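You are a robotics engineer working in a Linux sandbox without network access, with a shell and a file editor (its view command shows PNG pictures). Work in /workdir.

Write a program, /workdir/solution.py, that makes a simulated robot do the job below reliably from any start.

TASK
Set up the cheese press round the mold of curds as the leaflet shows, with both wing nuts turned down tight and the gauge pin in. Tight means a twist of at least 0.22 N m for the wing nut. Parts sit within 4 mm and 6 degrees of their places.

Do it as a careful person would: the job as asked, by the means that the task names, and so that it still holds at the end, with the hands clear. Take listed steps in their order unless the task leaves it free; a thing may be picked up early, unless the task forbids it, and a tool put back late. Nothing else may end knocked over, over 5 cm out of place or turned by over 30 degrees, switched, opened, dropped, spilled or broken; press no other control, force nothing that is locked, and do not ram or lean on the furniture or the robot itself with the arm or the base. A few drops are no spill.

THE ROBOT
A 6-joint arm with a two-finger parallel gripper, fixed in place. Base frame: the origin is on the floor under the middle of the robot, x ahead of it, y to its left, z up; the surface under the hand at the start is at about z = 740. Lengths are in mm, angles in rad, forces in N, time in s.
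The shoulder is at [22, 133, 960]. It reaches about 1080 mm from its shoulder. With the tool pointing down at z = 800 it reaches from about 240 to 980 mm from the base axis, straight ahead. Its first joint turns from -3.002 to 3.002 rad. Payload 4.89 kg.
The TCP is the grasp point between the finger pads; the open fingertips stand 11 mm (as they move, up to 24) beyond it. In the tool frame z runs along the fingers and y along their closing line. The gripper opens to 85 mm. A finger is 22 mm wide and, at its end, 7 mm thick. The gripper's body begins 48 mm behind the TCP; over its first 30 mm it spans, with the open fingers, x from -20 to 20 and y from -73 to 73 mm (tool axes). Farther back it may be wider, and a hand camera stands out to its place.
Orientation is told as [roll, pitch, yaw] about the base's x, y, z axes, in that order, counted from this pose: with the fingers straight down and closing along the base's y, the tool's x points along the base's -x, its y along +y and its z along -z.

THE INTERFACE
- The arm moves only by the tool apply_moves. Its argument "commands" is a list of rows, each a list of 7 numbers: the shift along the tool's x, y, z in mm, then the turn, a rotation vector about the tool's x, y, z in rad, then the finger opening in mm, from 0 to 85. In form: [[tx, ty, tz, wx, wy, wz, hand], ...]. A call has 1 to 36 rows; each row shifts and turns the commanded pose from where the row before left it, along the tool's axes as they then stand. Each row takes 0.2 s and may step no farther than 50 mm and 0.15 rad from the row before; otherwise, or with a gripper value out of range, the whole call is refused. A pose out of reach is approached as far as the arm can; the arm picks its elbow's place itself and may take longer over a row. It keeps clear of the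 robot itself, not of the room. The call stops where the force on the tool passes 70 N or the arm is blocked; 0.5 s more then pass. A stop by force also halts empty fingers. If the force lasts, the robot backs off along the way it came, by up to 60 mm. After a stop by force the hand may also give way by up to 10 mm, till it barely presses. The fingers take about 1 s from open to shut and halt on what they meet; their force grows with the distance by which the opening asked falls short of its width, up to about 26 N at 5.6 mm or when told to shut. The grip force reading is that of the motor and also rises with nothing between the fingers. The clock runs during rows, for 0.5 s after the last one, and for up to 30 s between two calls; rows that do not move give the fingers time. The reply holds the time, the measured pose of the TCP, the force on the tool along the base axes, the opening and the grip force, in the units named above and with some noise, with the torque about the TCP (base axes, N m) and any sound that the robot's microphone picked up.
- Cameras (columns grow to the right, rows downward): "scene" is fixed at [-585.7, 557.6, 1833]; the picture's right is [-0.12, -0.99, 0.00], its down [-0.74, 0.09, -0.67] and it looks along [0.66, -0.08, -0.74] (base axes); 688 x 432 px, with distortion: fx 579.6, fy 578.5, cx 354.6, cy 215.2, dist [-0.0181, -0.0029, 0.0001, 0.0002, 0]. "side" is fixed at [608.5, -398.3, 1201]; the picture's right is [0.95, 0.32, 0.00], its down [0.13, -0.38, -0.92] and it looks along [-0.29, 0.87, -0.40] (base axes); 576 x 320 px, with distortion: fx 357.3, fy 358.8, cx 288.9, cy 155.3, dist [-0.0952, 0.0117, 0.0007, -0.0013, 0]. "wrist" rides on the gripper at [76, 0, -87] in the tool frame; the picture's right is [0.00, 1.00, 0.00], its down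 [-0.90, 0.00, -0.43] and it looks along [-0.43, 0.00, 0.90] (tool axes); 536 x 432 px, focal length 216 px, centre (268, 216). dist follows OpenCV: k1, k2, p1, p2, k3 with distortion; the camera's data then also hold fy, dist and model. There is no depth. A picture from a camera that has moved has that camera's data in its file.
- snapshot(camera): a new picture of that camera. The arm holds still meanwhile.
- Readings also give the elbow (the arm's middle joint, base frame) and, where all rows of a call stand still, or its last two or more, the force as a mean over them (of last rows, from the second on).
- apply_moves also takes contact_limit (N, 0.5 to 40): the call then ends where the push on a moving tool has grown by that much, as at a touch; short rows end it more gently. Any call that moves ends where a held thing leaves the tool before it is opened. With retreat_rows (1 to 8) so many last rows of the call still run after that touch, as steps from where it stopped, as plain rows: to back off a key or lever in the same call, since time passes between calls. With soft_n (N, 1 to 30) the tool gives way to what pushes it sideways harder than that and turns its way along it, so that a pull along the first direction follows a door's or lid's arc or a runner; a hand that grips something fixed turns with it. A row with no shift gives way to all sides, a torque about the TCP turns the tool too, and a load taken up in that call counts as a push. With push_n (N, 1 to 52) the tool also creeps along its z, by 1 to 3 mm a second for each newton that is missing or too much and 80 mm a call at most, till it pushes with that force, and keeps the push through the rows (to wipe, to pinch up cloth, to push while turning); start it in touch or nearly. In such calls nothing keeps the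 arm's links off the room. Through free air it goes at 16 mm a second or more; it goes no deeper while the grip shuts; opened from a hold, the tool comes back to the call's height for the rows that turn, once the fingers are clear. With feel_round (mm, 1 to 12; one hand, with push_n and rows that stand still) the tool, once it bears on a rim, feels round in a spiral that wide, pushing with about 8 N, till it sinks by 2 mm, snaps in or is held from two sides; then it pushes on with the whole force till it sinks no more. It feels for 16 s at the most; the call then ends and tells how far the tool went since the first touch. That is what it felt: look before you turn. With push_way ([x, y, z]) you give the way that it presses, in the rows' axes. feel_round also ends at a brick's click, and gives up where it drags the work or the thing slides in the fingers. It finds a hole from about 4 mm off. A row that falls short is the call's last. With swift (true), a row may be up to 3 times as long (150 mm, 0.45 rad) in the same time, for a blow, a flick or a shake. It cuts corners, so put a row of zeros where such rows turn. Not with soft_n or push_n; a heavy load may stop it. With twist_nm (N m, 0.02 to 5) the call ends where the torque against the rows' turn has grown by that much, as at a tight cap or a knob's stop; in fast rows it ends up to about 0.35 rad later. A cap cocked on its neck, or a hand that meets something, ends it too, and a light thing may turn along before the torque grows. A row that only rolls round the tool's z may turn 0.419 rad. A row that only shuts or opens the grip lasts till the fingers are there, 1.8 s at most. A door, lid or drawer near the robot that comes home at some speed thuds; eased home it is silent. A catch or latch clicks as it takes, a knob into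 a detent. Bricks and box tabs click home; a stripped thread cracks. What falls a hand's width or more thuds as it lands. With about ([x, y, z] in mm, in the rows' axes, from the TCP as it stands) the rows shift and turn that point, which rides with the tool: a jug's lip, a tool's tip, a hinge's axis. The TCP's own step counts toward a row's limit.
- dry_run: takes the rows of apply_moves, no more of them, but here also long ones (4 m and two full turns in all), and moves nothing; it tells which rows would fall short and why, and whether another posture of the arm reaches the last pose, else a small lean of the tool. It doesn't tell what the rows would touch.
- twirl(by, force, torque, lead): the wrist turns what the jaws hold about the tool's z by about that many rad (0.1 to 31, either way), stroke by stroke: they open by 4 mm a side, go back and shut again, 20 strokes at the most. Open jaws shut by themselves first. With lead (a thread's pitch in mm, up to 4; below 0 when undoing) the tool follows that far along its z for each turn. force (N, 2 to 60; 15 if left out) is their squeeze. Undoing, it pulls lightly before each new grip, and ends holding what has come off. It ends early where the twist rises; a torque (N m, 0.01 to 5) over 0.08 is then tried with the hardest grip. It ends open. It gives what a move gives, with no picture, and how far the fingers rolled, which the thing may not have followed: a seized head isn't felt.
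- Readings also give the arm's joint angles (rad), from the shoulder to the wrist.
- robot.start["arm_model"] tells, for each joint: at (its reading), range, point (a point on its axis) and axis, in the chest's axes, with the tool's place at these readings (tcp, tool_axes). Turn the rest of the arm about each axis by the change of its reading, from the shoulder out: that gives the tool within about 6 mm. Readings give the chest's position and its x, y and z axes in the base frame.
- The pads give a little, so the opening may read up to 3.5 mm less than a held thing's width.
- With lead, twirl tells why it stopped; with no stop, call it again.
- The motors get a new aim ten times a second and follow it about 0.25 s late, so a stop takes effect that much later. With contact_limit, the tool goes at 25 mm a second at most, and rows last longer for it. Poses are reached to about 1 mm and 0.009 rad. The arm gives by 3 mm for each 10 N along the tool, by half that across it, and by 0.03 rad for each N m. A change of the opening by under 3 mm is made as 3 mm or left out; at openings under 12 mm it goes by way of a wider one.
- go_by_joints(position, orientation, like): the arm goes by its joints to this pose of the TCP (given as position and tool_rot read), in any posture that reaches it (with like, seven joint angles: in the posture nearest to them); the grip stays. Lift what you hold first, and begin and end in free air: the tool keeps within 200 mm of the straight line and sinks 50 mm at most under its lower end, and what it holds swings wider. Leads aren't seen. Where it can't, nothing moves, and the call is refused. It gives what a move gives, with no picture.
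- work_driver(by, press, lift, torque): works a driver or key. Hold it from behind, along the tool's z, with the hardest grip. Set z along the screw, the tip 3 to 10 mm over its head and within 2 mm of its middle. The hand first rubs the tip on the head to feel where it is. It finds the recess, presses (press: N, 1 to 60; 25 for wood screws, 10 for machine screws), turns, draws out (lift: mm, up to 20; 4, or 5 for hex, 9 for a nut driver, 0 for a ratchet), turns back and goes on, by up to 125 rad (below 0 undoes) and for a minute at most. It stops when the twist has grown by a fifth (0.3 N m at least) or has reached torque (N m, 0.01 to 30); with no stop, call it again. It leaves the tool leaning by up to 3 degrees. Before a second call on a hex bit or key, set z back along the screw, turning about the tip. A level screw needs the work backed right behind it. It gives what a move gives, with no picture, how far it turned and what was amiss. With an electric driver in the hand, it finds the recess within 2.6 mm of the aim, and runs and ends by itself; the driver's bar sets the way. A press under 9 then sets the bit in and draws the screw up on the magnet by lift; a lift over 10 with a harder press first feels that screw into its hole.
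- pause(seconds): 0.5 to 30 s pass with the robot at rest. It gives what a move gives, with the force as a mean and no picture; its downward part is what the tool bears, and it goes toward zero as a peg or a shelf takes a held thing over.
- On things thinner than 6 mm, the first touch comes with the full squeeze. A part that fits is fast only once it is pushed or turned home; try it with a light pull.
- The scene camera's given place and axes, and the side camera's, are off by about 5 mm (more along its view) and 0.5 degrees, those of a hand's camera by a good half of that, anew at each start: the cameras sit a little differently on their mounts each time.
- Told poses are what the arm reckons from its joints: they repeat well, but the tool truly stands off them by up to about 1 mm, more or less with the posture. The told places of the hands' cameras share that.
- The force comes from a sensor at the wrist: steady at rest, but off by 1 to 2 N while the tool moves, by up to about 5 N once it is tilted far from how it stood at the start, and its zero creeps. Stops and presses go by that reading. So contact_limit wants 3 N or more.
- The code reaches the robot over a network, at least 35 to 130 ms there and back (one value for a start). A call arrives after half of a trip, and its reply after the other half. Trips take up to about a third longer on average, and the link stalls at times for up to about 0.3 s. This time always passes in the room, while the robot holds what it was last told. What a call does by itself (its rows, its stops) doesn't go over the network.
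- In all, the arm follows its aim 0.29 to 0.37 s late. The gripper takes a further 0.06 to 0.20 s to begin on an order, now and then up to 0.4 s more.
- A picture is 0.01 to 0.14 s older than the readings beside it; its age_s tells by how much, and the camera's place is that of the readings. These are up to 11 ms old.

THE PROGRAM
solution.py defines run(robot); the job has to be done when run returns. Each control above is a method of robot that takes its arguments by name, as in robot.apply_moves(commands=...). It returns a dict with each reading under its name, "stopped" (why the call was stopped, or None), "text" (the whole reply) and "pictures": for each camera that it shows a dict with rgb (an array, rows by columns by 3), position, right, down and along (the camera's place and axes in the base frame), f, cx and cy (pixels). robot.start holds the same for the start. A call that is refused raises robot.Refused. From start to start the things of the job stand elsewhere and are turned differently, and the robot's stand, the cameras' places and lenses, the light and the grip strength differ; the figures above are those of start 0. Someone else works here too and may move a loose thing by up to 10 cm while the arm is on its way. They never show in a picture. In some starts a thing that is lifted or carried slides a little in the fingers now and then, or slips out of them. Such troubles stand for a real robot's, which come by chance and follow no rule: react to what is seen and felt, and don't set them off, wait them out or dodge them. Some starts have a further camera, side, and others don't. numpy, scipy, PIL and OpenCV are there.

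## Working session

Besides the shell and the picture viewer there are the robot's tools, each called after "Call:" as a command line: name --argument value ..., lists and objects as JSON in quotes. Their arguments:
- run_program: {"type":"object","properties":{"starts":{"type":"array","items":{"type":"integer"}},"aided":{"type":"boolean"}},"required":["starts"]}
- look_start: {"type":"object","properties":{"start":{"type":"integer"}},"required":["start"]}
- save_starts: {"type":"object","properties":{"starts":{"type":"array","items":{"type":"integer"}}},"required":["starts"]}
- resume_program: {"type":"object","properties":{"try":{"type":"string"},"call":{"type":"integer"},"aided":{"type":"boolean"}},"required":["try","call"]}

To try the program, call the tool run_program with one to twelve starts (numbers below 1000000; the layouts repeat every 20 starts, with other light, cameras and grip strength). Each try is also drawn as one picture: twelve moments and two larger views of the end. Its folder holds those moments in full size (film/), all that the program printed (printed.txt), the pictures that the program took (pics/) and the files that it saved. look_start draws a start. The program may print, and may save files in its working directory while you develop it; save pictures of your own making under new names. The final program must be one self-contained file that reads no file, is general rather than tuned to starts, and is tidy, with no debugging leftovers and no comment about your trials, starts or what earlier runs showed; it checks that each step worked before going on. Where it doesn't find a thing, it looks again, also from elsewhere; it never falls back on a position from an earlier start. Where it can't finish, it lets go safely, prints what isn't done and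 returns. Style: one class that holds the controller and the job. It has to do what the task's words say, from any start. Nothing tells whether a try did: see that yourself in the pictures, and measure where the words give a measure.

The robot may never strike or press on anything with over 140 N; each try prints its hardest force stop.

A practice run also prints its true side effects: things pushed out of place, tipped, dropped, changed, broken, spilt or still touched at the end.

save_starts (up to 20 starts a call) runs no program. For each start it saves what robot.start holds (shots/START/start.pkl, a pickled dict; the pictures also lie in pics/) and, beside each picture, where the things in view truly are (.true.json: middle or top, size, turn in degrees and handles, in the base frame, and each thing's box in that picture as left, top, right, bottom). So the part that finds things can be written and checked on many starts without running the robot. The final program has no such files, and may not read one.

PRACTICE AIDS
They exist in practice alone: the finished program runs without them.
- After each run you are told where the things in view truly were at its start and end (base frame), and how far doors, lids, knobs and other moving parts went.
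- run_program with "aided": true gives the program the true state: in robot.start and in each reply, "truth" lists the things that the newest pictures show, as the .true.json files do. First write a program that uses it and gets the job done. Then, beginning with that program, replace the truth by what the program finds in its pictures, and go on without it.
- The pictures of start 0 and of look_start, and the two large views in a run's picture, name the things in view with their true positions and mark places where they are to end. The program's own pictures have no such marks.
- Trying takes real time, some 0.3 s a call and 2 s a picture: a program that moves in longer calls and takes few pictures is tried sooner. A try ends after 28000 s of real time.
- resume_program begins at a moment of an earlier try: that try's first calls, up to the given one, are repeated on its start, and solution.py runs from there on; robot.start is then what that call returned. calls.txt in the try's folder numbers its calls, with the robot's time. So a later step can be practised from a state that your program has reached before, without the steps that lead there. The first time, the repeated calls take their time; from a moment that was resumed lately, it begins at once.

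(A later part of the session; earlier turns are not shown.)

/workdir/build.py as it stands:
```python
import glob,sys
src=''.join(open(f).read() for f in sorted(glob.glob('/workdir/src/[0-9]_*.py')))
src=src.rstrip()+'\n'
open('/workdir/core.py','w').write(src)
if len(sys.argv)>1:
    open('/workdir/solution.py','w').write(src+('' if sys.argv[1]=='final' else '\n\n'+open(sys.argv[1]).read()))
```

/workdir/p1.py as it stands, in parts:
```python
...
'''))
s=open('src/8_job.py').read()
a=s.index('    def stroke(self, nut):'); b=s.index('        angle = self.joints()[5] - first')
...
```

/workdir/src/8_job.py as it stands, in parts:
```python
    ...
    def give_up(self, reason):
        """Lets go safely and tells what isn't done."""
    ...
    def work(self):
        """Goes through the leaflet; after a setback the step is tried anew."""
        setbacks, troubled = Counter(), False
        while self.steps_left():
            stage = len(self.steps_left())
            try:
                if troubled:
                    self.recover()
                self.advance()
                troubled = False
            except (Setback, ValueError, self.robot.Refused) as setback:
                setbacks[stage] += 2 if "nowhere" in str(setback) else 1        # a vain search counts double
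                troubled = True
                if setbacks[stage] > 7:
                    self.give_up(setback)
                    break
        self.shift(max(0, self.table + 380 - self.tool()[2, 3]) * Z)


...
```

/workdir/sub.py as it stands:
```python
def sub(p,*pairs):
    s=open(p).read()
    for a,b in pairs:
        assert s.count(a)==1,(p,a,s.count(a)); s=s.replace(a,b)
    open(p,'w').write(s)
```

```bash
cd /workdir; python3 - <<'E'
from sub import sub
sub('src/8_job.py',("""                    self.give_up(setback)
                    break
""","""                    self.give_up(setback)
                    break
                print(f"Trying again, as {setback}.")
"""))
E
python3 build.py final; cp solution.py final_v2.py; diff final_v1.py final_v2.py; python3 build.py tdev.py; tail -5 solution.py; cat devlib.py | head -150; df -h /workdir | tail -1
```

```text
1704a1705
>                 print(f"Trying again, as {setback}.")

import sys; sys.path.insert(0,"/workdir")
import devlib
def run(robot):
    devlib.drive(globals(),robot,limit=9500,most=14)
import pickle,time,os,numpy as np,cv2
NAMES={'cheese press base':'base','whey dish':'dish','curd mold':'mold','follower disc':'follower','pusher block':'pusher','press bar':'press bar','top bar':'top bar','spring seat':'seat','press spring':'spring','brass collar':'collar','gauge pin':'pin','wing nut':'nut'}
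np.set_printoptions(precision=2,suppress=True,linewidth=200)
def log(*a):
    with open('log.txt','a') as f: print(*a,file=f)
class Spy:
    def __init__(s,robot,n=0): s.r=robot; s.n=n; s.start=robot.start; s.Refused=robot.Refused; s.truth=robot.start.get('truth'); s.shots=[]; s.quiet=False
    def __getattr__(s,name):
        f=getattr(s.r,name)
        def call(**k):
            r=f(**k); s.n+=1
            if r.get('truth'): s.truth=r['truth']
            if name!='snapshot' and 'position' in r:
                o={a:b for a,b in k.items() if a!='commands'}
                s.last=r
                log('  #%d R%.0f %s n=%d %s t=%.0f p=%s r=%s F=%s M=%s w=%.1f g=%.0f j6=%.2f %s %s'%(s.n,time.time()-T0,name[:5],len(k.get('commands',[])),o or '',r['clock'],np.array(r['position']),np.degrees(r['tool_rot']).round(1),np.array(r['ft_force']),np.array(r['torque']),r['grip_width'],r['grip_force'],r['joint angles'][-1],r['stopped'] or '',{a:b for a,b in r.items() if a not in('clock','position','tool_rot','ft_force','torque','grip_width','grip_force','joint angles','elbow','chest position','chest axes','stopped','text','pictures','truth','mean force',"joints allow a turn about the tool's z of") and not a.startswith('stopped')} or ''))
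            elif name=='snapshot': s.shots.append(s.n); log('  #%d R%.0f snap %s'%(s.n,time.time()-T0,k['camera']))
            return r
        return call
def save(c,name,**extra):
    d={k:v for k,v in vars(c).items() if k!='robot'}
    pickle.dump((d,c.robot.n,extra,os.getcwd()),open('/workdir/ck/%s.pkl'%name,'wb')); print('ck',name,c.robot.n)
def load(cls,robot,name):
    d,n,extra,cwd=pickle.load(open('/workdir/ck/%s.pkl'%name,'rb'))
    c=cls.__new__(cls); vars(c).update(d); c.robot=Spy(robot,n); return c,extra
def tru(c,kind):
    return [(x['centre'],x['yaw'],x['tilt']) for x in c.robot.truth if NAMES.get(x['name'])==kind]

import sys,functools,traceback
def brief(v):
    if isinstance(v,(float,np.floating)): return '%.2f'%v
    if isinstance(v,(list,tuple)): return '('+' '.join(brief(x) for x in v)+')'
    return str(v).replace('\n','')
def watch(cls,spec,G):
    """log expressions over the locals of methods when they return or raise"""
    M=sys.monitoring; M.use_tool_id(3,'dev'); codes={}
    def report(name,frame,ret,how=''):
        L=dict(G,**dict(frame.f_locals),ret=ret,tru=tru); out=[]
        for e in spec[name].split(';'):
            try: out.append(brief(eval(e,L)))
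            except Exception as x: out.append('?')
        log('#%d'%L['self'].robot.n,name+how,*out)
    def on_return(code,off,ret): report(codes[code],sys._getframe(1),ret)
    M.register_callback(3,M.events.PY_RETURN,on_return)
    for name in spec:
        f=getattr(cls,name); codes[f.__code__]=name; M.set_local_events(3,f.__code__,M.events.PY_RETURN)
        def wrap(f=f,name=name):
            @functools.wraps(f)
            def g(*a,**k):
                try: return f(*a,**k)
                except Exception as e:
                    tb=e.__traceback__.tb_next
                    report(name,tb.tb_frame,None,' FAILED[%s]'%e); raise
            return g
        setattr(cls,name,wrap())
def near_truth(c,thing):
    ts=tru(c,thing.kind) if c.robot.truth else []
    if not ts: return '-'
    t=min(ts,key=lambda t:np.linalg.norm(np.array(t[0])-thing.pose[:3,3]))
    return 'err%s T%s'%((thing.pose[:3,3]-t[0]).round(1),t[2])
SPEC={
 'calibrate_camera':'self.table;self.base.pose[:3,3];self.mount_error[:3,3];[agreement(self.base.part,self.base.pose,[v]) for v in views]',
 'survey':'carry(inverse(self.base.pose),self.mat.pose[:3,3]);self.missing(LARGE+SMALL);[(t.kind,near_truth(self,t),"ev%.0f"%t.evidence,"t%.0f"%np.degrees(np.arccos(np.clip(t.pose[2,2],-1,1)))) for t in self.things if t.kind in LARGE+SMALL]',
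 'follow_base':'seen;ret',
 'scan':'carry(inverse(self.base.pose),place)[:2].round();self.missing(LARGE+SMALL)',
 'find':'kind;ret.seen;ret.evidence;ret.pose[:3,3];"axis";ret.pose[2,2];near_truth(self,ret);ret is lying',
 'take':'step.kind;failures;grasp.cost',
 'push_clear':'thing.kind;ret;way',
 'pick':'thing.kind;"z";grasp.tool[:3,2];"seen";agreement(thing.part,frame,views);"w";grasp.width;self.reading["grip_width"];"grip";self.grip[:3,3]',
 'reach':'room;shut;touched;self.tool()[:3,3]-goal[:3,3]',
 'lay_aside':'thing.kind;spot;upright',
 'study_grip':'self.held.kind;ret[1];best is unmoved;agreement(part,kept,views);agreement(part,slid,views);(inverse(view.tool)@kept-self.grip)[:3,3];(inverse(view.tool)@slid-self.grip)[:3,3];np.degrees(rotvec(inverse(view.tool)@slid@inverse(self.grip)))',
 'study_slot':'agreement(guide.part,frame,views);np.array(offs);np.degrees(spin)',
 'shows_press':'ret;sum(evidence(t.part,t.pose,self.among([view],t.pose[:3,3],t)) for t in stack)',
 'aim':'thing.kind;placing.short;placing.tool[:3,2]',
 'tap':'seated[:2,3];start;end;ret',
 'check':'thing.kind;max(scores[:len(fits)]);max(scores[len(fits):]+[0]);off;carry(inverse(self.base.pose),thing.pose[:3,3]);near_truth(self,thing)',
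 'stroke':'first;angle;twist;nut.turned;nut.stiff',
 'lower':'kind;len(tried);left;taps[best]',
 'work':'self.steps_left()',
 'give_up':'reason',

 'turn_down':'there;nut.tight;near_truth(self,nut)',
 'recover':'',
 'advance':'step.kind;self.reading["clock"];time.time()-T0;time.process_time()',
}
T0=time.time()
def drive(G,robot,ck=None,prepare=None,spec={},limit=6300,most=14):
    """run the job with logging and a checkpoint after each step; ck resumes from one"""
    cls=G['CheesePress']; G=dict(G,near_truth=near_truth,time=time,T0=T0)
    watch(cls,dict(SPEC,**spec),G); record(cls)
    advance=cls.advance; tag=os.path.basename(os.getcwd()).replace('start',''); trouble=[]
    def stepped(c):
        if time.time()-T0>limit or len(trouble)>=most or sum('nowhere' in str(e) for e in trouble)>=3: raise TimeoutError
        try: advance(c)
        except Exception as e:
            trouble.append(e)
            if not isinstance(e,G['Setback']): log(traceback.format_exc()); print('BUG',repr(e))
            raise G['Setback'](str(e))
        keep(c,'%s_%d'%(tag,c.robot.n))
    cls.advance=stepped
    if ck:
        c,_=load(cls,robot,ck); c.reading=robot.start if 'position' in robot.start else c.reading
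        for t in c.things+[c.mat]: t.part=G['PARTS'][t.kind]
    else: c=cls(Spy(robot))
    if prepare: prepare(c)
    try: c.work()
    except TimeoutError: print('CUT OFF at',c.steps_left()[0].kind)
    print('real %.0f s, cpu %.0f s, setbacks'%(time.time()-T0,time.process_time()),[str(e)[:60] for e in trouble])
def keep(c,name):
    d={k:v for k,v in vars(c).items() if k!='robot'}
    d['reading']={k:v for k,v in d['reading'].items() if k!='pictures'}
    pickle.dump((d,c.robot.n,{},os.getcwd()),open('/workdir/ck/%s.pkl'%name,'wb'))

def record(cls):
    """note which snapshots each look took, for analysis offline"""
    look=cls.look_at; looks=[]
    def noted(c,place,*a,**k):
        first=len(c.robot.shots); views=look(c,place,*a,**k)
        looks.append(dict(by=sys._getframe(1).f_code.co_name,place=np.array(place),shots=list(range(first,len(c.robot.shots))),n=c.robot.n,truth=c.robot.truth,
                          things=[(t.kind,t.pose.copy()) for t in c.things]))
        pickle.dump(looks,open('looks.pkl','wb')); return views
    cls.look_at=noted
/dev/vda        252G  3.6G   78G   5% /
```

Call:
run_program --starts '[2005,2111,2214,2303,2406,2519,2616,2707,2818,2901,3015,3108]'

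```text
start 2005: the program ran to its end; ended at 1151 s after 607 calls; force stops 0; side effects: none; picture: runs/043_start2005/film.png
truly, at the start (base frame, mm): cheese press base middle [431.0, 672.0, 853.0], turned -45.0 degrees; whey dish middle [301.0, 866.0, 763.0], turned -45.0 degrees; curd mold middle [159.0, 909.0, 784.0], turned -45.0 degrees; follower disc middle [127.0, 668.0, 762.0], turned 46.0 degrees; pusher block middle [58.0, 850.0, 771.0], turned 25.0 degrees; press bar middle [325.0, 566.0, 760.0], turned -45.0 degrees; top bar middle [762.0, 481.0, 758.0], turned -129.0 degrees; spring seat middle [509.0, 260.0, 744.0], turned 132.0 degrees; press spring middle [648.0, 572.0, 768.0], turned 84.0 degrees; brass collar middle [506.0, 337.0, 756.0], turned 158.0 degrees; spring seat middle [509.0, 448.0, 756.0], turned -39.0 degrees; press spring middle [462.0, 306.0, 756.0], turned -52.0 degrees; brass collar middle [674.0, 359.0, 756.0], turned -24.0 degrees; gauge pin middle [601.0, 311.0, 792.0], turned -45.0 degrees; wing nut middle [477.0, 399.0, 760.0], turned -133.0 degrees; wing nut middle [629.0, 387.0, 760.0], turned -45.0 degrees
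truly, at the end (base frame, mm): cheese press base middle [432.0, 672.0, 853.0], turned -45.0 degrees; whey dish middle [433.0, 671.0, 790.0], turned -47.0 degrees; curd mold middle [433.0, 671.0, 815.0], turned -97.0 degrees; follower disc middle [432.0, 672.0, 837.0], turned 12.0 degrees; pusher block middle [432.0, 672.0, 850.0], turned 3.0 degrees; press bar middle [432.0, 672.0, 877.0], turned -45.0 degrees; top bar middle [432.0, 671.0, 931.0], turned -46.0 degrees; spring seat middle [499.0, 605.0, 889.0], turned 166.0 degrees; press spring middle [365.0, 737.0, 909.0], turned 106.0 degrees; brass collar middle [364.0, 739.0, 941.0], turned -116.0 degrees; spring seat middle [364.0, 739.0, 889.0], turned -44.0 degrees; press spring middle [499.0, 605.0, 909.0], turned 1.0 degrees; brass collar middle [499.0, 604.0, 941.0], turned 7.0 degrees; gauge pin middle [431.0, 671.0, 925.0], turned -43.0 degrees; wing nut middle [365.0, 739.0, 955.0], turned 144.0 degrees; wing nut middle [499.0, 604.0, 955.0], turned 156.0 degrees
real 3715 s, cpu 114 s, setbacks []

start 2111: the program ran to its end; ended at 1050 s after 558 calls; force stops 0; side effects: none; picture: runs/043_start2111/film.png
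truly, at the start (base frame, mm): cheese press base middle [502.0, 672.0, 853.0], turned -45.0 degrees; whey dish middle [371.0, 866.0, 763.0], turned -45.0 degrees; curd mold middle [230.0, 909.0, 784.0], turned -45.0 degrees; follower disc middle [258.0, 760.0, 766.0], turned -45.0 degrees; pusher block middle [154.0, 720.0, 766.0], turned -11.0 degrees; press bar middle [365.0, 587.0, 760.0], turned -69.0 degrees; top bar middle [767.0, 527.0, 758.0], turned -45.0 degrees; spring seat middle [640.0, 360.0, 756.0], turned 24.0 degrees; press spring middle [768.0, 460.0, 768.0], turned -58.0 degrees; brass collar middle [697.0, 274.0, 756.0], turned 16.0 degrees; spring seat middle [732.0, 411.0, 756.0], turned -106.0 degrees; press spring middle [460.0, 363.0, 756.0], turned 115.0 degrees; brass collar middle [573.0, 326.0, 756.0], turned 34.0 degrees; gauge pin middle [672.0, 311.0, 792.0], turned -45.0 degrees; wing nut middle [660.0, 514.0, 760.0], turned -121.0 degrees; wing nut middle [549.0, 460.0, 760.0], turned 132.0 degrees
truly, at the end (base frame, mm): cheese press base middle [502.0, 672.0, 853.0], turned -45.0 degrees; whey dish middle [503.0, 672.0, 790.0], turned -35.0 degrees; curd mold middle [503.0, 672.0, 815.0], turned -95.0 degrees; follower disc middle [504.0, 672.0, 837.0], turned -64.0 degrees; pusher block middle [503.0, 672.0, 850.0], turned -24.0 degrees; press bar middle [503.0, 672.0, 877.0], turned -45.0 degrees; top bar middle [502.0, 672.0, 931.0], turned -45.0 degrees; spring seat middle [434.0, 739.0, 889.0], turned 79.0 degrees; press spring middle [569.0, 603.0, 909.0], turned -48.0 degrees; brass collar middle [569.0, 604.0, 941.0], turned 20.0 degrees; spring seat middle [569.0, 604.0, 889.0], turned -92.0 degrees; press spring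 middle [435.0, 738.0, 909.0], turned 140.0 degrees; brass collar middle [435.0, 739.0, 941.0], turned 120.0 degrees; gauge pin middle [502.0, 673.0, 925.0], turned -50.0 degrees; wing nut middle [569.0, 605.0, 955.0], turned -178.0 degrees; wing nut middle [435.0, 739.0, 955.0], turned 114.0 degrees
real 3277 s, cpu 107 s, setbacks []

start 2214: the program ran to its end; ended at 1044 s after 568 calls; force stops 0; side effects: none; picture: runs/043_start2214/film.png
truly, at the start (base frame, mm): cheese press base middle [502.0, 530.0, 853.0], turned -45.0 degrees; whey dish middle [371.0, 725.0, 763.0], turned -45.0 degrees; curd mold middle [230.0, 767.0, 784.0], turned -45.0 degrees; follower disc middle [207.0, 527.0, 763.0], turned 91.0 degrees; pusher block middle [145.0, 633.0, 771.0], turned -91.0 degrees; press bar middle [395.0, 388.0, 760.0], turned 163.0 degrees; top bar middle [750.0, 380.0, 758.0], turned -48.0 degrees; spring seat middle [659.0, 378.0, 756.0], turned -127.0 degrees; press spring middle [674.0, 309.0, 768.0], turned -55.0 degrees; brass collar middle [806.0, 213.0, 744.0], turned 130.0 degrees; spring seat middle [553.0, 132.0, 744.0], turned -19.0 degrees; press spring middle [661.0, 128.0, 768.0], turned -67.0 degrees; brass collar middle [544.0, 287.0, 756.0], turned 132.0 degrees; gauge pin middle [672.0, 170.0, 792.0], turned -45.0 degrees; wing nut middle [597.0, 204.0, 760.0], turned -26.0 degrees; wing nut middle [849.0, 261.0, 749.0], turned 18.0 degrees
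truly, at the end (base frame, mm): cheese press base middle [502.0, 530.0, 853.0], turned -45.0 degrees; whey dish middle [503.0, 531.0, 790.0], turned -122.0 degrees; curd mold middle [503.0, 530.0, 815.0], turned -99.0 degrees; follower disc middle [502.0, 530.0, 837.0], turned 68.0 degrees; pusher block middle [502.0, 531.0, 851.0], turned -102.0 degrees; press bar middle [503.0, 531.0, 878.0], turned 135.0 degrees; top bar middle [503.0, 531.0, 932.0], turned -45.0 degrees; spring seat middle [569.0, 464.0, 890.0], turned -129.0 degrees; press spring middle [435.0, 597.0, 910.0], turned -53.0 degrees; brass collar middle [570.0, 464.0, 942.0], turned 169.0 degrees; spring seat middle [435.0, 598.0, 890.0], turned 4.0 degrees; press spring middle [570.0, 464.0, 910.0], turned -18.0 degrees; brass collar middle [436.0, 598.0, 942.0], turned 150.0 degrees; gauge pin middle [672.0, 170.0, 792.0], turned -45.0 degrees; wing nut middle [569.0, 463.0, 958.0], turned 72.0 degrees; wing nut middle [849.0, 261.0, 749.0], turned 18.0 degrees
Trying again, as the seat is no longer where it was.
Trying again, as no grip on the nut would do.
Trying again, as no grip on the nut would do.
Trying again, as no grip on the nut would do.
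Trying again, as no grip on the nut would do.
Trying again, as no grip on the nut would do.
Trying again, as no grip on the nut would do.
Trying again, as no grip on the nut would do.
Trying again, as no grip on the nut would do.
Not finished, as no grip on the nut would do. Not in place: nut, pin.
The wing nuts are not both tight.
real 3115 s, cpu 145 s, setbacks ['the seat is no longer where it was', 'no grip on the nut would do', 'no grip on the nut would do', 'no grip on the nut would do', 'no grip on the nut would do', 'no grip on the nut would do', 'no grip on the nut would do', 'no grip on the nut would do', 'no grip on the nut would do', 'no grip on the nut would do']

start 2303: the program ran to its end; ended at 1228 s after 611 calls; force stops 0; side effects: none; picture: runs/043_start2303/film.png
truly, at the start (base frame, mm): cheese press base middle [431.0, 601.0, 853.0], turned -45.0 degrees; whey dish middle [301.0, 795.0, 763.0], turned -45.0 degrees; curd mold middle [159.0, 838.0, 784.0], turned -45.0 degrees; follower disc middle [123.0, 615.0, 764.0], turned -55.0 degrees; pusher block middle [215.0, 684.0, 771.0], turned -34.0 degrees; press bar middle [325.0, 495.0, 760.0], turned -45.0 degrees; top bar middle [697.0, 456.0, 758.0], turned -45.0 degrees; spring seat middle [675.0, 273.0, 756.0], turned -72.0 degrees; press spring middle [641.0, 451.0, 768.0], turned -60.0 degrees; brass collar middle [643.0, 165.0, 744.0], turned -133.0 degrees; spring seat middle [422.0, 264.0, 744.0], turned -75.0 degrees; press spring middle [576.0, 486.0, 768.0], turned 93.0 degrees; brass collar middle [679.0, 209.0, 744.0], turned -56.0 degrees; gauge pin middle [601.0, 240.0, 792.0], turned -45.0 degrees; wing nut middle [438.0, 324.0, 760.0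], turned -14.0 degrees; wing nut middle [516.0, 332.0, 760.0], turned -132.0 degrees
truly, at the end (base frame, mm): cheese press base middle [431.0, 601.0, 853.0], turned -45.0 degrees; whey dish middle [431.0, 601.0, 790.0], turned -63.0 degrees; curd mold middle [431.0, 602.0, 815.0], turned -60.0 degrees; follower disc middle [430.0, 601.0, 837.0], turned -83.0 degrees; pusher block middle [430.0, 601.0, 850.0], turned -52.0 degrees; press bar middle [432.0, 601.0, 877.0], turned -45.0 degrees; top bar middle [431.0, 602.0, 931.0], turned -45.0 degrees; spring seat middle [499.0, 534.0, 889.0], turned -36.0 degrees; press spring middle [498.0, 534.0, 909.0], turned -44.0 degrees; brass collar middle [499.0, 535.0, 941.0], turned -60.0 degrees; spring seat middle [364.0, 669.0, 889.0], turned 16.0 degrees; press spring middle [363.0, 670.0, 909.0], turned 101.0 degrees; brass collar middle [364.0, 669.0, 941.0], turned 18.0 degrees; gauge pin middle [431.0, 602.0, 925.0], turned 14.0 degrees; wing nut middle [364.0, 668.0, 955.0], turned 111.0 degrees; wing nut middle [498.0, 534.0, 955.0], turned 145.0 degrees
Trying again, as stopped in row 8: the held thing left the tool; the commanded pose is now the measured one.
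real 3677 s, cpu 121 s, setbacks ['stopped in row 8: the held thing left the tool; the commande']

start 2406: the program ran to its end; ended at 1345 s after 752 calls; force stops 0; side effects: none; picture: runs/043_start2406/film.png
truly, at the start (base frame, mm): cheese press base middle [431.0, 530.0, 853.0], turned -45.0 degrees; whey dish middle [301.0, 725.0, 763.0], turned -45.0 degrees; curd mold middle [159.0, 767.0, 784.0], turned -45.0 degrees; follower disc middle [155.0, 562.0, 766.0], turned 155.0 degrees; pusher block middle [66.0, 637.0, 771.0], turned -40.0 degrees; press bar middle [308.0, 442.0, 760.0], turned -49.0 degrees; top bar middle [697.0, 385.0, 758.0], turned -45.0 degrees; spring seat middle [580.0, 272.0, 756.0], turned 5.0 degrees; press spring middle [673.0, 141.0, 749.0], turned 44.0 degrees; brass collar middle [476.0, 165.0, 744.0], turned 173.0 degrees; spring seat middle [749.0, 234.0, 744.0], turned -63.0 degrees; press spring middle [649.0, 297.0, 768.0], turned -19.0 degrees; brass collar middle [423.0, 255.0, 751.0], turned -15.0 degrees; gauge pin middle [601.0, 170.0, 792.0], turned -45.0 degrees; wing nut middle [640.0, 221.0, 760.0], turned -127.0 degrees; wing nut middle [601.0, 113.0, 760.0], turned -58.0 degrees
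truly, at the end (base frame, mm): cheese press base middle [433.0, 531.0, 853.0], turned -45.0 degrees; whey dish middle [433.0, 530.0, 790.0], turned -30.0 degrees; curd mold middle [433.0, 532.0, 815.0], turned -47.0 degrees; follower disc middle [432.0, 533.0, 837.0], turned 105.0 degrees; pusher block middle [432.0, 533.0, 850.0], turned -100.0 degrees; press bar middle [432.0, 532.0, 877.0], turned -45.0 degrees; top bar middle [433.0, 532.0, 931.0], turned -45.0 degrees; spring seat middle [366.0, 599.0, 889.0], turned 20.0 degrees; press spring middle [500.0, 464.0, 909.0], turned 134.0 degrees; brass collar middle [499.0, 464.0, 941.0], turned 177.0 degrees; spring seat middle [499.0, 463.0, 889.0], turned -39.0 degrees; press spring middle [366.0, 599.0, 909.0], turned 46.0 degrees; brass collar middle [366.0, 599.0, 941.0], turned 4.0 degrees; gauge pin middle [433.0, 531.0, 925.0], turned 33.0 degrees; wing nut middle [366.0, 599.0, 955.0], turned 148.0 degrees; wing nut middle [499.0, 463.0, 955.0], turned 122.0 degrees
Trying again, as the dish is no longer where it was.
Trying again, as stopped in row 11: the held thing left the tool; the commanded pose is now the measured one.
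real 4088 s, cpu 127 s, setbacks ['the dish is no longer where it was', 'stopped in row 11: the held thing left the tool; the command']

start 2519: the program ran to its end; ended at 1178 s after 608 calls; force stops 0; side effects: none; picture: runs/043_start2519/film.png
truly, at the start (base frame, mm): cheese press base middle [467.0, 424.0, 853.0], turned -45.0 degrees; whey dish middle [336.0, 619.0, 763.0], turned -45.0 degrees; curd mold middle [194.0, 661.0, 784.0], turned -45.0 degrees; follower disc middle [200.0, 398.0, 764.0], turned -38.0 degrees; pusher block middle [60.0, 534.0, 767.0], turned 172.0 degrees; press bar middle [407.0, 265.0, 760.0], turned -24.0 degrees; top bar middle [718.0, 311.0, 758.0], turned 145.0 degrees; spring seat middle [496.0, 51.0, 744.0], turned 104.0 degrees; press spring middle [602.0, 146.0, 768.0], turned 165.0 degrees; brass collar middle [471.0, 117.0, 744.0], turned -22.0 degrees; spring seat middle [616.0, 224.0, 756.0], turned -160.0 degrees; press spring middle [787.0, 158.0, 768.0], turned -89.0 degrees; brass collar middle [544.0, 10.0, 744.0], turned 80.0 degrees; gauge pin middle [636.0, 64.0, 792.0], turned -45.0 degrees; wing nut middle [602.0, -14.0, 748.0], turned -58.0 degrees; wing nut middle [694.0, 209.0, 760.0], turned 130.0 degrees
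truly, at the end (base frame, mm): cheese press base middle [467.0, 425.0, 853.0], turned -45.0 degrees; whey dish middle [468.0, 424.0, 790.0], turned -133.0 degrees; curd mold middle [468.0, 425.0, 815.0], turned -107.0 degrees; follower disc middle [469.0, 426.0, 837.0], turned -54.0 degrees; pusher block middle [468.0, 426.0, 850.0], turned 109.0 degrees; press bar middle [467.0, 425.0, 877.0], turned -45.0 degrees; top bar middle [468.0, 425.0, 931.0], turned 135.0 degrees; spring seat middle [534.0, 358.0, 889.0], turned 118.0 degrees; press spring middle [401.0, 492.0, 909.0], turned -175.0 degrees; brass collar middle [400.0, 492.0, 941.0], turned -20.0 degrees; spring seat middle [400.0, 492.0, 889.0], turned -150.0 degrees; press spring middle [534.0, 358.0, 909.0], turned -72.0 degrees; brass collar middle [534.0, 357.0, 941.0], turned 105.0 degrees; gauge pin middle [469.0, 426.0, 925.0], turned 31.0 degrees; wing nut middle [534.0, 357.0, 955.0], turned 99.0 degrees; wing nut middle [400.0, 492.0, 955.0], turned 117.0 degrees
Trying again, as the collar is not properly between the fingers.
real 3400 s, cpu 136 s, setbacks ['the collar is not properly between the fingers']

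start 2616: the program ran to its end; ended at 1181 s after 634 calls; force stops 0; side effects: none; picture: runs/043_start2616/film.png
truly, at the start (base frame, mm): cheese press base middle [537.0, 495.0, 853.0], turned -45.0 degrees; whey dish middle [406.0, 690.0, 763.0], turned -45.0 degrees; curd mold middle [265.0, 732.0, 784.0], turned -45.0 degrees; follower disc middle [223.0, 552.0, 766.0], turned -115.0 degrees; pusher block middle [128.0, 696.0, 768.0], turned 44.0 degrees; press bar middle [444.0, 348.0, 760.0], turned 103.0 degrees; top bar middle [802.0, 350.0, 758.0], turned -45.0 degrees; spring seat middle [776.0, 221.0, 756.0], turned 146.0 degrees; press spring middle [687.0, 365.0, 768.0], turned -64.0 degrees; brass collar middle [624.0, 251.0, 756.0], turned -172.0 degrees; spring seat middle [820.0, 242.0, 756.0], turned -35.0 degrees; press spring middle [664.0, 333.0, 768.0], turned 77.0 degrees; brass collar middle [612.0, 101.0, 744.0], turned 163.0 degrees; gauge pin middle [707.0, 134.0, 792.0], turned -45.0 degrees; wing nut middle [832.0, 159.0, 749.0], turned -164.0 degrees; wing nut middle [567.0, 142.0, 749.0], turned -79.0 degrees
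truly, at the end (base frame, mm): cheese press base middle [537.0, 495.0, 853.0], turned -45.0 degrees; whey dish middle [537.0, 495.0, 790.0], turned -120.0 degrees; curd mold middle [536.0, 494.0, 815.0], turned -98.0 degrees; follower disc middle [537.0, 495.0, 837.0], turned -152.0 degrees; pusher block middle [537.0, 496.0, 850.0], turned -25.0 degrees; press bar middle [538.0, 495.0, 877.0], turned 135.0 degrees; top bar middle [537.0, 496.0, 931.0], turned -45.0 degrees; spring seat middle [470.0, 562.0, 889.0], turned 156.0 degrees; press spring middle [469.0, 561.0, 909.0], turned -43.0 degrees; brass collar middle [469.0, 562.0, 941.0], turned -149.0 degrees; spring seat middle [604.0, 428.0, 889.0], turned -15.0 degrees; press spring middle [603.0, 428.0, 909.0], turned 99.0 degrees; brass collar middle [604.0, 428.0, 941.0], turned 165.0 degrees; gauge pin middle [536.0, 495.0, 925.0], turned 15.0 degrees; wing nut middle [604.0, 428.0, 955.0], turned 134.0 degrees; wing nut middle [470.0, 562.0, 955.0], turned 133.0 degrees
Trying again, as stopped in row 11: the held thing left the tool; the commanded pose is now the measured one.
real 3507 s, cpu 123 s, setbacks ['stopped in row 11: the held thing left the tool; the command']

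start 2707: the program ran to its end; ended at 1320 s after 674 calls; force stops 0; side effects: none; picture: runs/043_start2707/film.png
truly, at the start (base frame, mm): cheese press base middle [467.0, 495.0, 853.0], turned -45.0 degrees; whey dish middle [336.0, 689.0, 763.0], turned -45.0 degrees; curd mold middle [194.0, 732.0, 784.0], turned -45.0 degrees; follower disc middle [198.0, 571.0, 766.0], turned -72.0 degrees; pusher block middle [88.0, 656.0, 771.0], turned -33.0 degrees; press bar middle [361.0, 389.0, 760.0], turned -45.0 degrees; top bar middle [732.0, 350.0, 758.0], turned -45.0 degrees; spring seat middle [653.0, 360.0, 756.0], turned -77.0 degrees; press spring middle [678.0, 122.0, 768.0], turned -108.0 degrees; brass collar middle [833.0, 241.0, 744.0], turned 38.0 degrees; spring seat middle [659.0, 35.0, 744.0], turned -53.0 degrees; press spring middle [735.0, 214.0, 768.0], turned -176.0 degrees; brass collar middle [694.0, 293.0, 756.0], turned 143.0 degrees; gauge pin middle [636.0, 134.0, 792.0], turned -45.0 degrees; wing nut middle [516.0, 157.0, 750.0], turned 47.0 degrees; wing nut middle [730.0, 147.0, 749.0], turned 72.0 degrees
truly, at the end (base frame, mm): cheese press base middle [467.0, 495.0, 853.0], turned -45.0 degrees; whey dish middle [468.0, 495.0, 790.0], turned -115.0 degrees; curd mold middle [468.0, 495.0, 815.0], turned -102.0 degrees; follower disc middle [467.0, 494.0, 837.0], turned -91.0 degrees; pusher block middle [467.0, 494.0, 850.0], turned -77.0 degrees; press bar middle [467.0, 495.0, 877.0], turned -45.0 degrees; top bar middle [466.0, 495.0, 931.0], turned -45.0 degrees; spring seat middle [400.0, 562.0, 889.0], turned -61.0 degrees; press spring middle [533.0, 426.0, 909.0], turned -62.0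 degrees; brass collar middle [533.0, 427.0, 941.0], turned 77.0 degrees; spring seat middle [534.0, 428.0, 889.0], turned -49.0 degrees; press spring middle [400.0, 561.0, 909.0], turned -101.0 degrees; brass collar middle [400.0, 561.0, 941.0], turned 172.0 degrees; gauge pin middle [466.0, 495.0, 925.0], turned -42.0 degrees; wing nut middle [534.0, 428.0, 955.0], turned 139.0 degrees; wing nut middle [400.0, 562.0, 955.0], turned 113.0 degrees
Trying again, as something is in the way of the fingers.
real 3812 s, cpu 134 s, setbacks ['something is in the way of the fingers']

start 2818: the program ran to its end; ended at 1374 s after 745 calls; force stops 0; side effects: none; picture: runs/043_start2818/film.png
truly, at the start (base frame, mm): cheese press base middle [361.0, 601.0, 853.0], turned -45.0 degrees; whey dish middle [230.0, 795.0, 763.0], turned -45.0 degrees; curd mold middle [88.0, 838.0, 784.0], turned -45.0 degrees; follower disc middle [117.0, 689.0, 766.0], turned -45.0 degrees; pusher block middle [-32.0, 783.0, 771.0], turned -25.0 degrees; press bar middle [255.0, 495.0, 760.0], turned -45.0 degrees; top bar middle [626.0, 456.0, 758.0], turned -45.0 degrees; spring seat middle [474.0, 337.0, 756.0], turned 152.0 degrees; press spring middle [566.0, 409.0, 768.0], turned -69.0 degrees; brass collar middle [519.0, 158.0, 751.0], turned 0.0 degrees; spring seat middle [381.0, 297.0, 752.0], turned 10.0 degrees; press spring middle [639.0, 286.0, 768.0], turned 18.0 degrees; brass collar middle [511.0, 268.0, 756.0], turned 40.0 degrees; gauge pin middle [530.0, 240.0, 792.0], turned -45.0 degrees; wing nut middle [439.0, 254.0, 760.0], turned 9.0 degrees; wing nut middle [557.0, 190.0, 750.0], turned -65.0 degrees
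truly, at the end (base frame, mm): cheese press base middle [361.0, 601.0, 853.0], turned -45.0 degrees; whey dish middle [363.0, 601.0, 790.0], turned -70.0 degrees; curd mold middle [362.0, 602.0, 815.0], turned -53.0 degrees; follower disc middle [362.0, 602.0, 837.0], turned -95.0 degrees; pusher block middle [362.0, 603.0, 850.0], turned -19.0 degrees; press bar middle [361.0, 601.0, 877.0], turned -45.0 degrees; top bar middle [360.0, 601.0, 931.0], turned -45.0 degrees; spring seat middle [428.0, 534.0, 889.0], turned 141.0 degrees; press spring middle [293.0, 667.0, 909.0], turned -51.0 degrees; brass collar middle [428.0, 533.0, 941.0], turned 3.0 degrees; spring seat middle [294.0, 668.0, 889.0], turned 172.0 degrees; press spring middle [427.0, 533.0, 909.0], turned 21.0 degrees; brass collar middle [294.0, 668.0, 941.0], turned 44.0 degrees; gauge pin middle [360.0, 601.0, 925.0], turned -37.0 degrees; wing nut middle [294.0, 668.0, 955.0], turned 31.0 degrees; wing nut middle [428.0, 534.0, 955.0], turned 120.0 degrees
Trying again, as the nut is not in its place.
Trying again, as the nut is not properly between the fingers.
real 4062 s, cpu 138 s, setbacks ['the nut is not in its place', 'the nut is not properly between the fingers']

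start 2901: the program ran to its end; ended at 1176 s after 643 calls; force stops 0; side effects: none; picture: runs/043_start2901/film.png
truly, at the start (base frame, mm): cheese press base middle [396.0, 566.0, 853.0], turned -45.0 degrees; whey dish middle [265.0, 760.0, 763.0], turned -45.0 degrees; curd mold middle [124.0, 803.0, 784.0], turned -45.0 degrees; follower disc middle [87.0, 580.0, 764.0], turned 153.0 degrees; pusher block middle [6.0, 785.0, 768.0], turned 117.0 degrees; press bar middle [337.0, 422.0, 760.0], turned -34.0 degrees; top bar middle [661.0, 421.0, 758.0], turned -45.0 degrees; spring seat middle [675.0, 244.0, 753.0], turned 40.0 degrees; press spring middle [454.0, 301.0, 768.0], turned 149.0 degrees; brass collar middle [637.0, 282.0, 756.0], turned 128.0 degrees; spring seat middle [598.0, 416.0, 756.0], turned 120.0 degrees; press spring middle [554.0, 158.0, 768.0], turned 135.0 degrees; brass collar middle [706.0, 304.0, 756.0], turned -94.0 degrees; gauge pin middle [566.0, 205.0, 792.0], turned -45.0 degrees; wing nut middle [445.0, 197.0, 749.0], turned -175.0 degrees; wing nut middle [648.0, 198.0, 749.0], turned -89.0 degrees
truly, at the end (base frame, mm): cheese press base middle [396.0, 566.0, 853.0], turned -45.0 degrees; whey dish middle [396.0, 566.0, 790.0], turned -52.0 degrees; curd mold middle [396.0, 566.0, 815.0], turned -45.0 degrees; follower disc middle [397.0, 566.0, 837.0], turned 148.0 degrees; pusher block middle [398.0, 567.0, 850.0], turned 111.0 degrees; press bar middle [396.0, 567.0, 877.0], turned -45.0 degrees; top bar middle [395.0, 566.0, 931.0], turned -45.0 degrees; spring seat middle [463.0, 499.0, 889.0], turned 152.0 degrees; press spring middle [328.0, 632.0, 909.0], turned 176.0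 degrees; brass collar middle [329.0, 633.0, 941.0], turned -169.0 degrees; spring seat middle [329.0, 633.0, 889.0], turned 116.0 degrees; press spring middle [464.0, 497.0, 909.0], turned 139.0 degrees; brass collar middle [463.0, 498.0, 941.0], turned -45.0 degrees; gauge pin middle [396.0, 565.0, 925.0], turned -36.0 degrees; wing nut middle [463.0, 499.0, 955.0], turned 136.0 degrees; wing nut middle [329.0, 633.0, 955.0], turned 75.0 degrees
Trying again, as the dish is no longer where it was.
real 3596 s, cpu 112 s, setbacks ['the dish is no longer where it was']

start 3015: the program ran to its end; ended at 1179 s after 630 calls; force stops 0; side effects: none; picture: runs/043_start3015/film.png
truly, at the start (base frame, mm): cheese press base middle [361.0, 601.0, 853.0], turned -45.0 degrees; whey dish middle [230.0, 795.0, 763.0], turned -45.0 degrees; curd mold middle [88.0, 838.0, 784.0], turned -45.0 degrees; follower disc middle [54.0, 614.0, 764.0], turned -45.0 degrees; pusher block middle [13.0, 722.0, 771.0], turned 172.0 degrees; press bar middle [238.0, 510.0, 760.0], turned -63.0 degrees; top bar middle [626.0, 456.0, 758.0], turned -45.0 degrees; spring seat middle [590.0, 331.0, 756.0], turned 37.0 degrees; press spring middle [639.0, 297.0, 768.0], turned -73.0 degrees; brass collar middle [467.0, 176.0, 744.0], turned 32.0 degrees; spring seat middle [544.0, 391.0, 756.0], turned -115.0 degrees; press spring middle [447.0, 215.0, 756.0], turned 104.0 degrees; brass collar middle [576.0, 200.0, 744.0], turned 90.0 degrees; gauge pin middle [530.0, 240.0, 792.0], turned -45.0 degrees; wing nut middle [505.0, 279.0, 760.0], turned -101.0 degrees; wing nut middle [422.0, 279.0, 760.0], turned -71.0 degrees
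truly, at the end (base frame, mm): cheese press base middle [360.0, 601.0, 853.0], turned -45.0 degrees; whey dish middle [360.0, 602.0, 790.0], turned -68.0 degrees; curd mold middle [360.0, 602.0, 815.0], turned -57.0 degrees; follower disc middle [359.0, 602.0, 837.0], turned -72.0 degrees; pusher block middle [359.0, 602.0, 850.0], turned 154.0 degrees; press bar middle [361.0, 601.0, 877.0], turned -45.0 degrees; top bar middle [359.0, 601.0, 931.0], turned -45.0 degrees; spring seat middle [428.0, 534.0, 889.0], turned 90.0 degrees; press spring middle [428.0, 534.0, 909.0], turned -34.0 degrees; brass collar middle [293.0, 668.0, 941.0], turned 30.0 degrees; spring seat middle [293.0, 668.0, 889.0], turned -57.0 degrees; press spring middle [293.0, 667.0, 909.0], turned 121.0 degrees; brass collar middle [427.0, 534.0, 941.0], turned 120.0 degrees; gauge pin middle [360.0, 602.0, 925.0], turned 32.0 degrees; wing nut middle [427.0, 534.0, 955.0], turned 114.0 degrees; wing nut middle [293.0, 669.0, 955.0], turned 126.0 degrees
real 3588 s, cpu 106 s, setbacks []

start 3108: the program ran to its end; ended at 1345 s after 698 calls; force stops 0; side effects: none; picture: runs/043_start3108/film.png
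truly, at the start (base frame, mm): cheese press base middle [467.0, 707.0, 853.0], turned -45.0 degrees; whey dish middle [336.0, 902.0, 763.0], turned -45.0 degrees; curd mold middle [194.0, 944.0, 784.0], turned -45.0 degrees; follower disc middle [223.0, 795.0, 766.0], turned -45.0 degrees; pusher block middle [78.0, 805.0, 768.0], turned -148.0 degrees; press bar middle [328.0, 636.0, 760.0], turned -61.0 degrees; top bar middle [728.0, 593.0, 758.0], turned 142.0 degrees; spring seat middle [709.0, 520.0, 756.0], turned 103.0 degrees; press spring middle [530.0, 431.0, 768.0], turned -178.0 degrees; brass collar middle [734.0, 423.0, 756.0], turned -150.0 degrees; spring seat middle [627.0, 271.0, 752.0], turned -3.0 degrees; press spring middle [559.0, 304.0, 749.0], turned -44.0 degrees; brass collar middle [764.0, 479.0, 756.0], turned -162.0 degrees; gauge pin middle [636.0, 346.0, 792.0], turned -45.0 degrees; wing nut middle [496.0, 488.0, 760.0], turned 71.0 degrees; wing nut middle [711.0, 362.0, 760.0], turned -135.0 degrees
truly, at the end (base frame, mm): cheese press base middle [466.0, 706.0, 853.0], turned -45.0 degrees; whey dish middle [466.0, 704.0, 790.0], turned -40.0 degrees; curd mold middle [465.0, 705.0, 815.0], turned -100.0 degrees; follower disc middle [465.0, 704.0, 837.0], turned -115.0 degrees; pusher block middle [464.0, 704.0, 850.0], turned 138.0 degrees; press bar middle [466.0, 705.0, 877.0], turned -45.0 degrees; top bar middle [465.0, 706.0, 931.0], turned 135.0 degrees; spring seat middle [533.0, 638.0, 889.0], turned 116.0 degrees; press spring middle [399.0, 773.0, 909.0], turned -96.0 degrees; brass collar middle [399.0, 773.0, 941.0], turned -89.0 degrees; spring seat middle [399.0, 773.0, 889.0], turned 32.0 degrees; press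 spring middle [533.0, 637.0, 909.0], turned -75.0 degrees; brass collar middle [533.0, 638.0, 941.0], turned -134.0 degrees; gauge pin middle [466.0, 706.0, 925.0], turned -43.0 degrees; wing nut middle [399.0, 773.0, 955.0], turned 31.0 degrees; wing nut middle [533.0, 639.0, 955.0], turned 149.0 degrees
Trying again, as stopped in row 11: the held thing left the tool; the commanded pose is now the measured one.
Trying again, as the pusher is no longer where it was.
Trying again, as stopped in row 9: the held thing left the tool; the commanded pose is now the measured one.
Trying again, as stopped in row 4: the held thing left the tool; the commanded pose is now the measured one.
real 3913 s, cpu 125 s, setbacks ['stopped in row 11: the held thing left the tool; the command', 'the pusher is no longer where it was', 'stopped in row 9: the held thing left the tool; the commande', 'stopped in row 4: the held thing left the tool; the commande']
```

```bash
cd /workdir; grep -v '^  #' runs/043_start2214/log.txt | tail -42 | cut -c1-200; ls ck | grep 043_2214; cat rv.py
```

```text
#509 find nut 0.62 78.64 [850.04 261.29 748.54] axis -0.00 - True
#509 push_clear nut False [-0.71  0.71  0.  ]
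#509 take FAILED[no grip on the nut would do] nut 0 ?
#509 advance FAILED[no grip on the nut would do] nut 961.50 2793.60 137.47
#511 recover ?
#517 find nut 0.57 67.57 [850.13 261.1  748.82] axis -0.00 - True
#517 push_clear nut False [-0.71  0.71  0.  ]
#517 take FAILED[no grip on the nut would do] nut 0 ?
#517 advance FAILED[no grip on the nut would do] nut 972.60 2827.76 138.51
#519 recover ?
#525 find nut 0.57 65.25 [850.03 260.98 748.68] axis 0.00 - True
#525 push_clear nut False [-0.71  0.71  0.  ]
#525 take FAILED[no grip on the nut would do] nut 0 ?
#525 advance FAILED[no grip on the nut would do] nut 983.60 2870.04 139.57
#527 recover ?
#533 find nut 0.58 69.68 [850.11 261.12 748.95] axis -0.00 - True
#533 push_clear nut False [-0.71  0.71  0.  ]
#533 take FAILED[no grip on the nut would do] nut 0 ?
#533 advance FAILED[no grip on the nut would do] nut 994.70 2922.76 140.57
#535 recover ?
#541 find nut 0.56 64.16 [850.22 261.03 748.69] axis 0.00 - True
#541 push_clear nut False [-0.71  0.71  0.  ]
#541 take FAILED[no grip on the nut would do] nut 0 ?
#541 advance FAILED[no grip on the nut would do] nut 1005.60 2966.96 141.51
#543 recover ?
#549 find nut 0.57 66.21 [850.09 261.21 748.75] axis -0.00 - True
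#549 push_clear nut False [-0.71  0.71  0.  ]
#549 take FAILED[no grip on the nut would do] nut 0 ?
#549 advance FAILED[no grip on the nut would do] nut 1016.60 3013.76 142.56
#551 recover ?
#557 find nut 0.57 66.68 [850.31 261.14 748.81] axis -0.00 - True
#557 push_clear nut False [-0.71  0.71  0.  ]
#557 take FAILED[no grip on the nut would do] nut 0 ?
#557 advance FAILED[no grip on the nut would do] nut 1027.50 3060.49 143.50
#559 recover ?
#565 find nut 0.56 63.83 [850.26 261.1  748.72] axis -0.00 - True
#565 push_clear nut False [-0.71  0.71  0.  ]
#565 take FAILED[no grip on the nut would do] nut 0 ?
#565 advance FAILED[no grip on the nut would do] nut 1038.30 3108.02 144.64
#567 recover ?
#567 give_up no grip on the nut would do
#568 work (namespace(kind='nut', x=-95.0, height=182.5, drop=4, guide='rod') namespace(kind='pin', x=0, height=180, drop=52, guide='top bar'))
043_2214_100.pkl
043_2214_128.pkl
043_2214_156.pkl
043_2214_187.pkl
043_2214_217.pkl
043_2214_261.pkl
043_2214_296.pkl
043_2214_324.pkl
043_2214_352.pkl
043_2214_381.pkl
043_2214_409.pkl
043_2214_440.pkl
043_2214_503.pkl
043_2214_71.pkl
"""reload pictures of a run with the calibration of a checkpoint"""
from viz import *
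import viz
np.set_printoptions(precision=2,suppress=True,linewidth=200)
def pic(path):
    j=json.load(open(path+'.json')); j['rgb']=cv2.imread(path+'.png')[:,:,::-1].copy(); return j
def state(name):
    d,n,extra,cwd=pickle.load(open('/workdir/ck/%s.pkl'%name,'rb'))
    c=CheesePress.__new__(CheesePress); vars(c).update(d); return c
def vw(c,path,w=85):
    c.reading=dict(c.reading,grip_width=w); return c.view(pic(path))
def runload(run):
    """controller after the survey, all wrist pictures in snapshot order, and the looks"""
    tag=run.replace('start','')
    ck=sorted(glob.glob('/workdir/ck/%s_*.pkl'%tag),key=lambda f:int(f[:-4].split('_')[-1]))[0]
    c=state(os.path.basename(ck)[:-4])
    for t in c.things+[c.mat]: t.part=PARTS[t.kind]
    files=sorted(f[:-5] for f in glob.glob('/workdir/runs/%s/pics/*.json'%run) if not os.path.basename(f).startswith('000') and not f.endswith('.true.json'))
    files.sort(key=lambda f:int(os.path.basename(f).split('_')[0]))
    looks=pickle.load(open('/workdir/runs/%s/looks.pkl'%run,'rb'))
    return c,files,looks
import os
```

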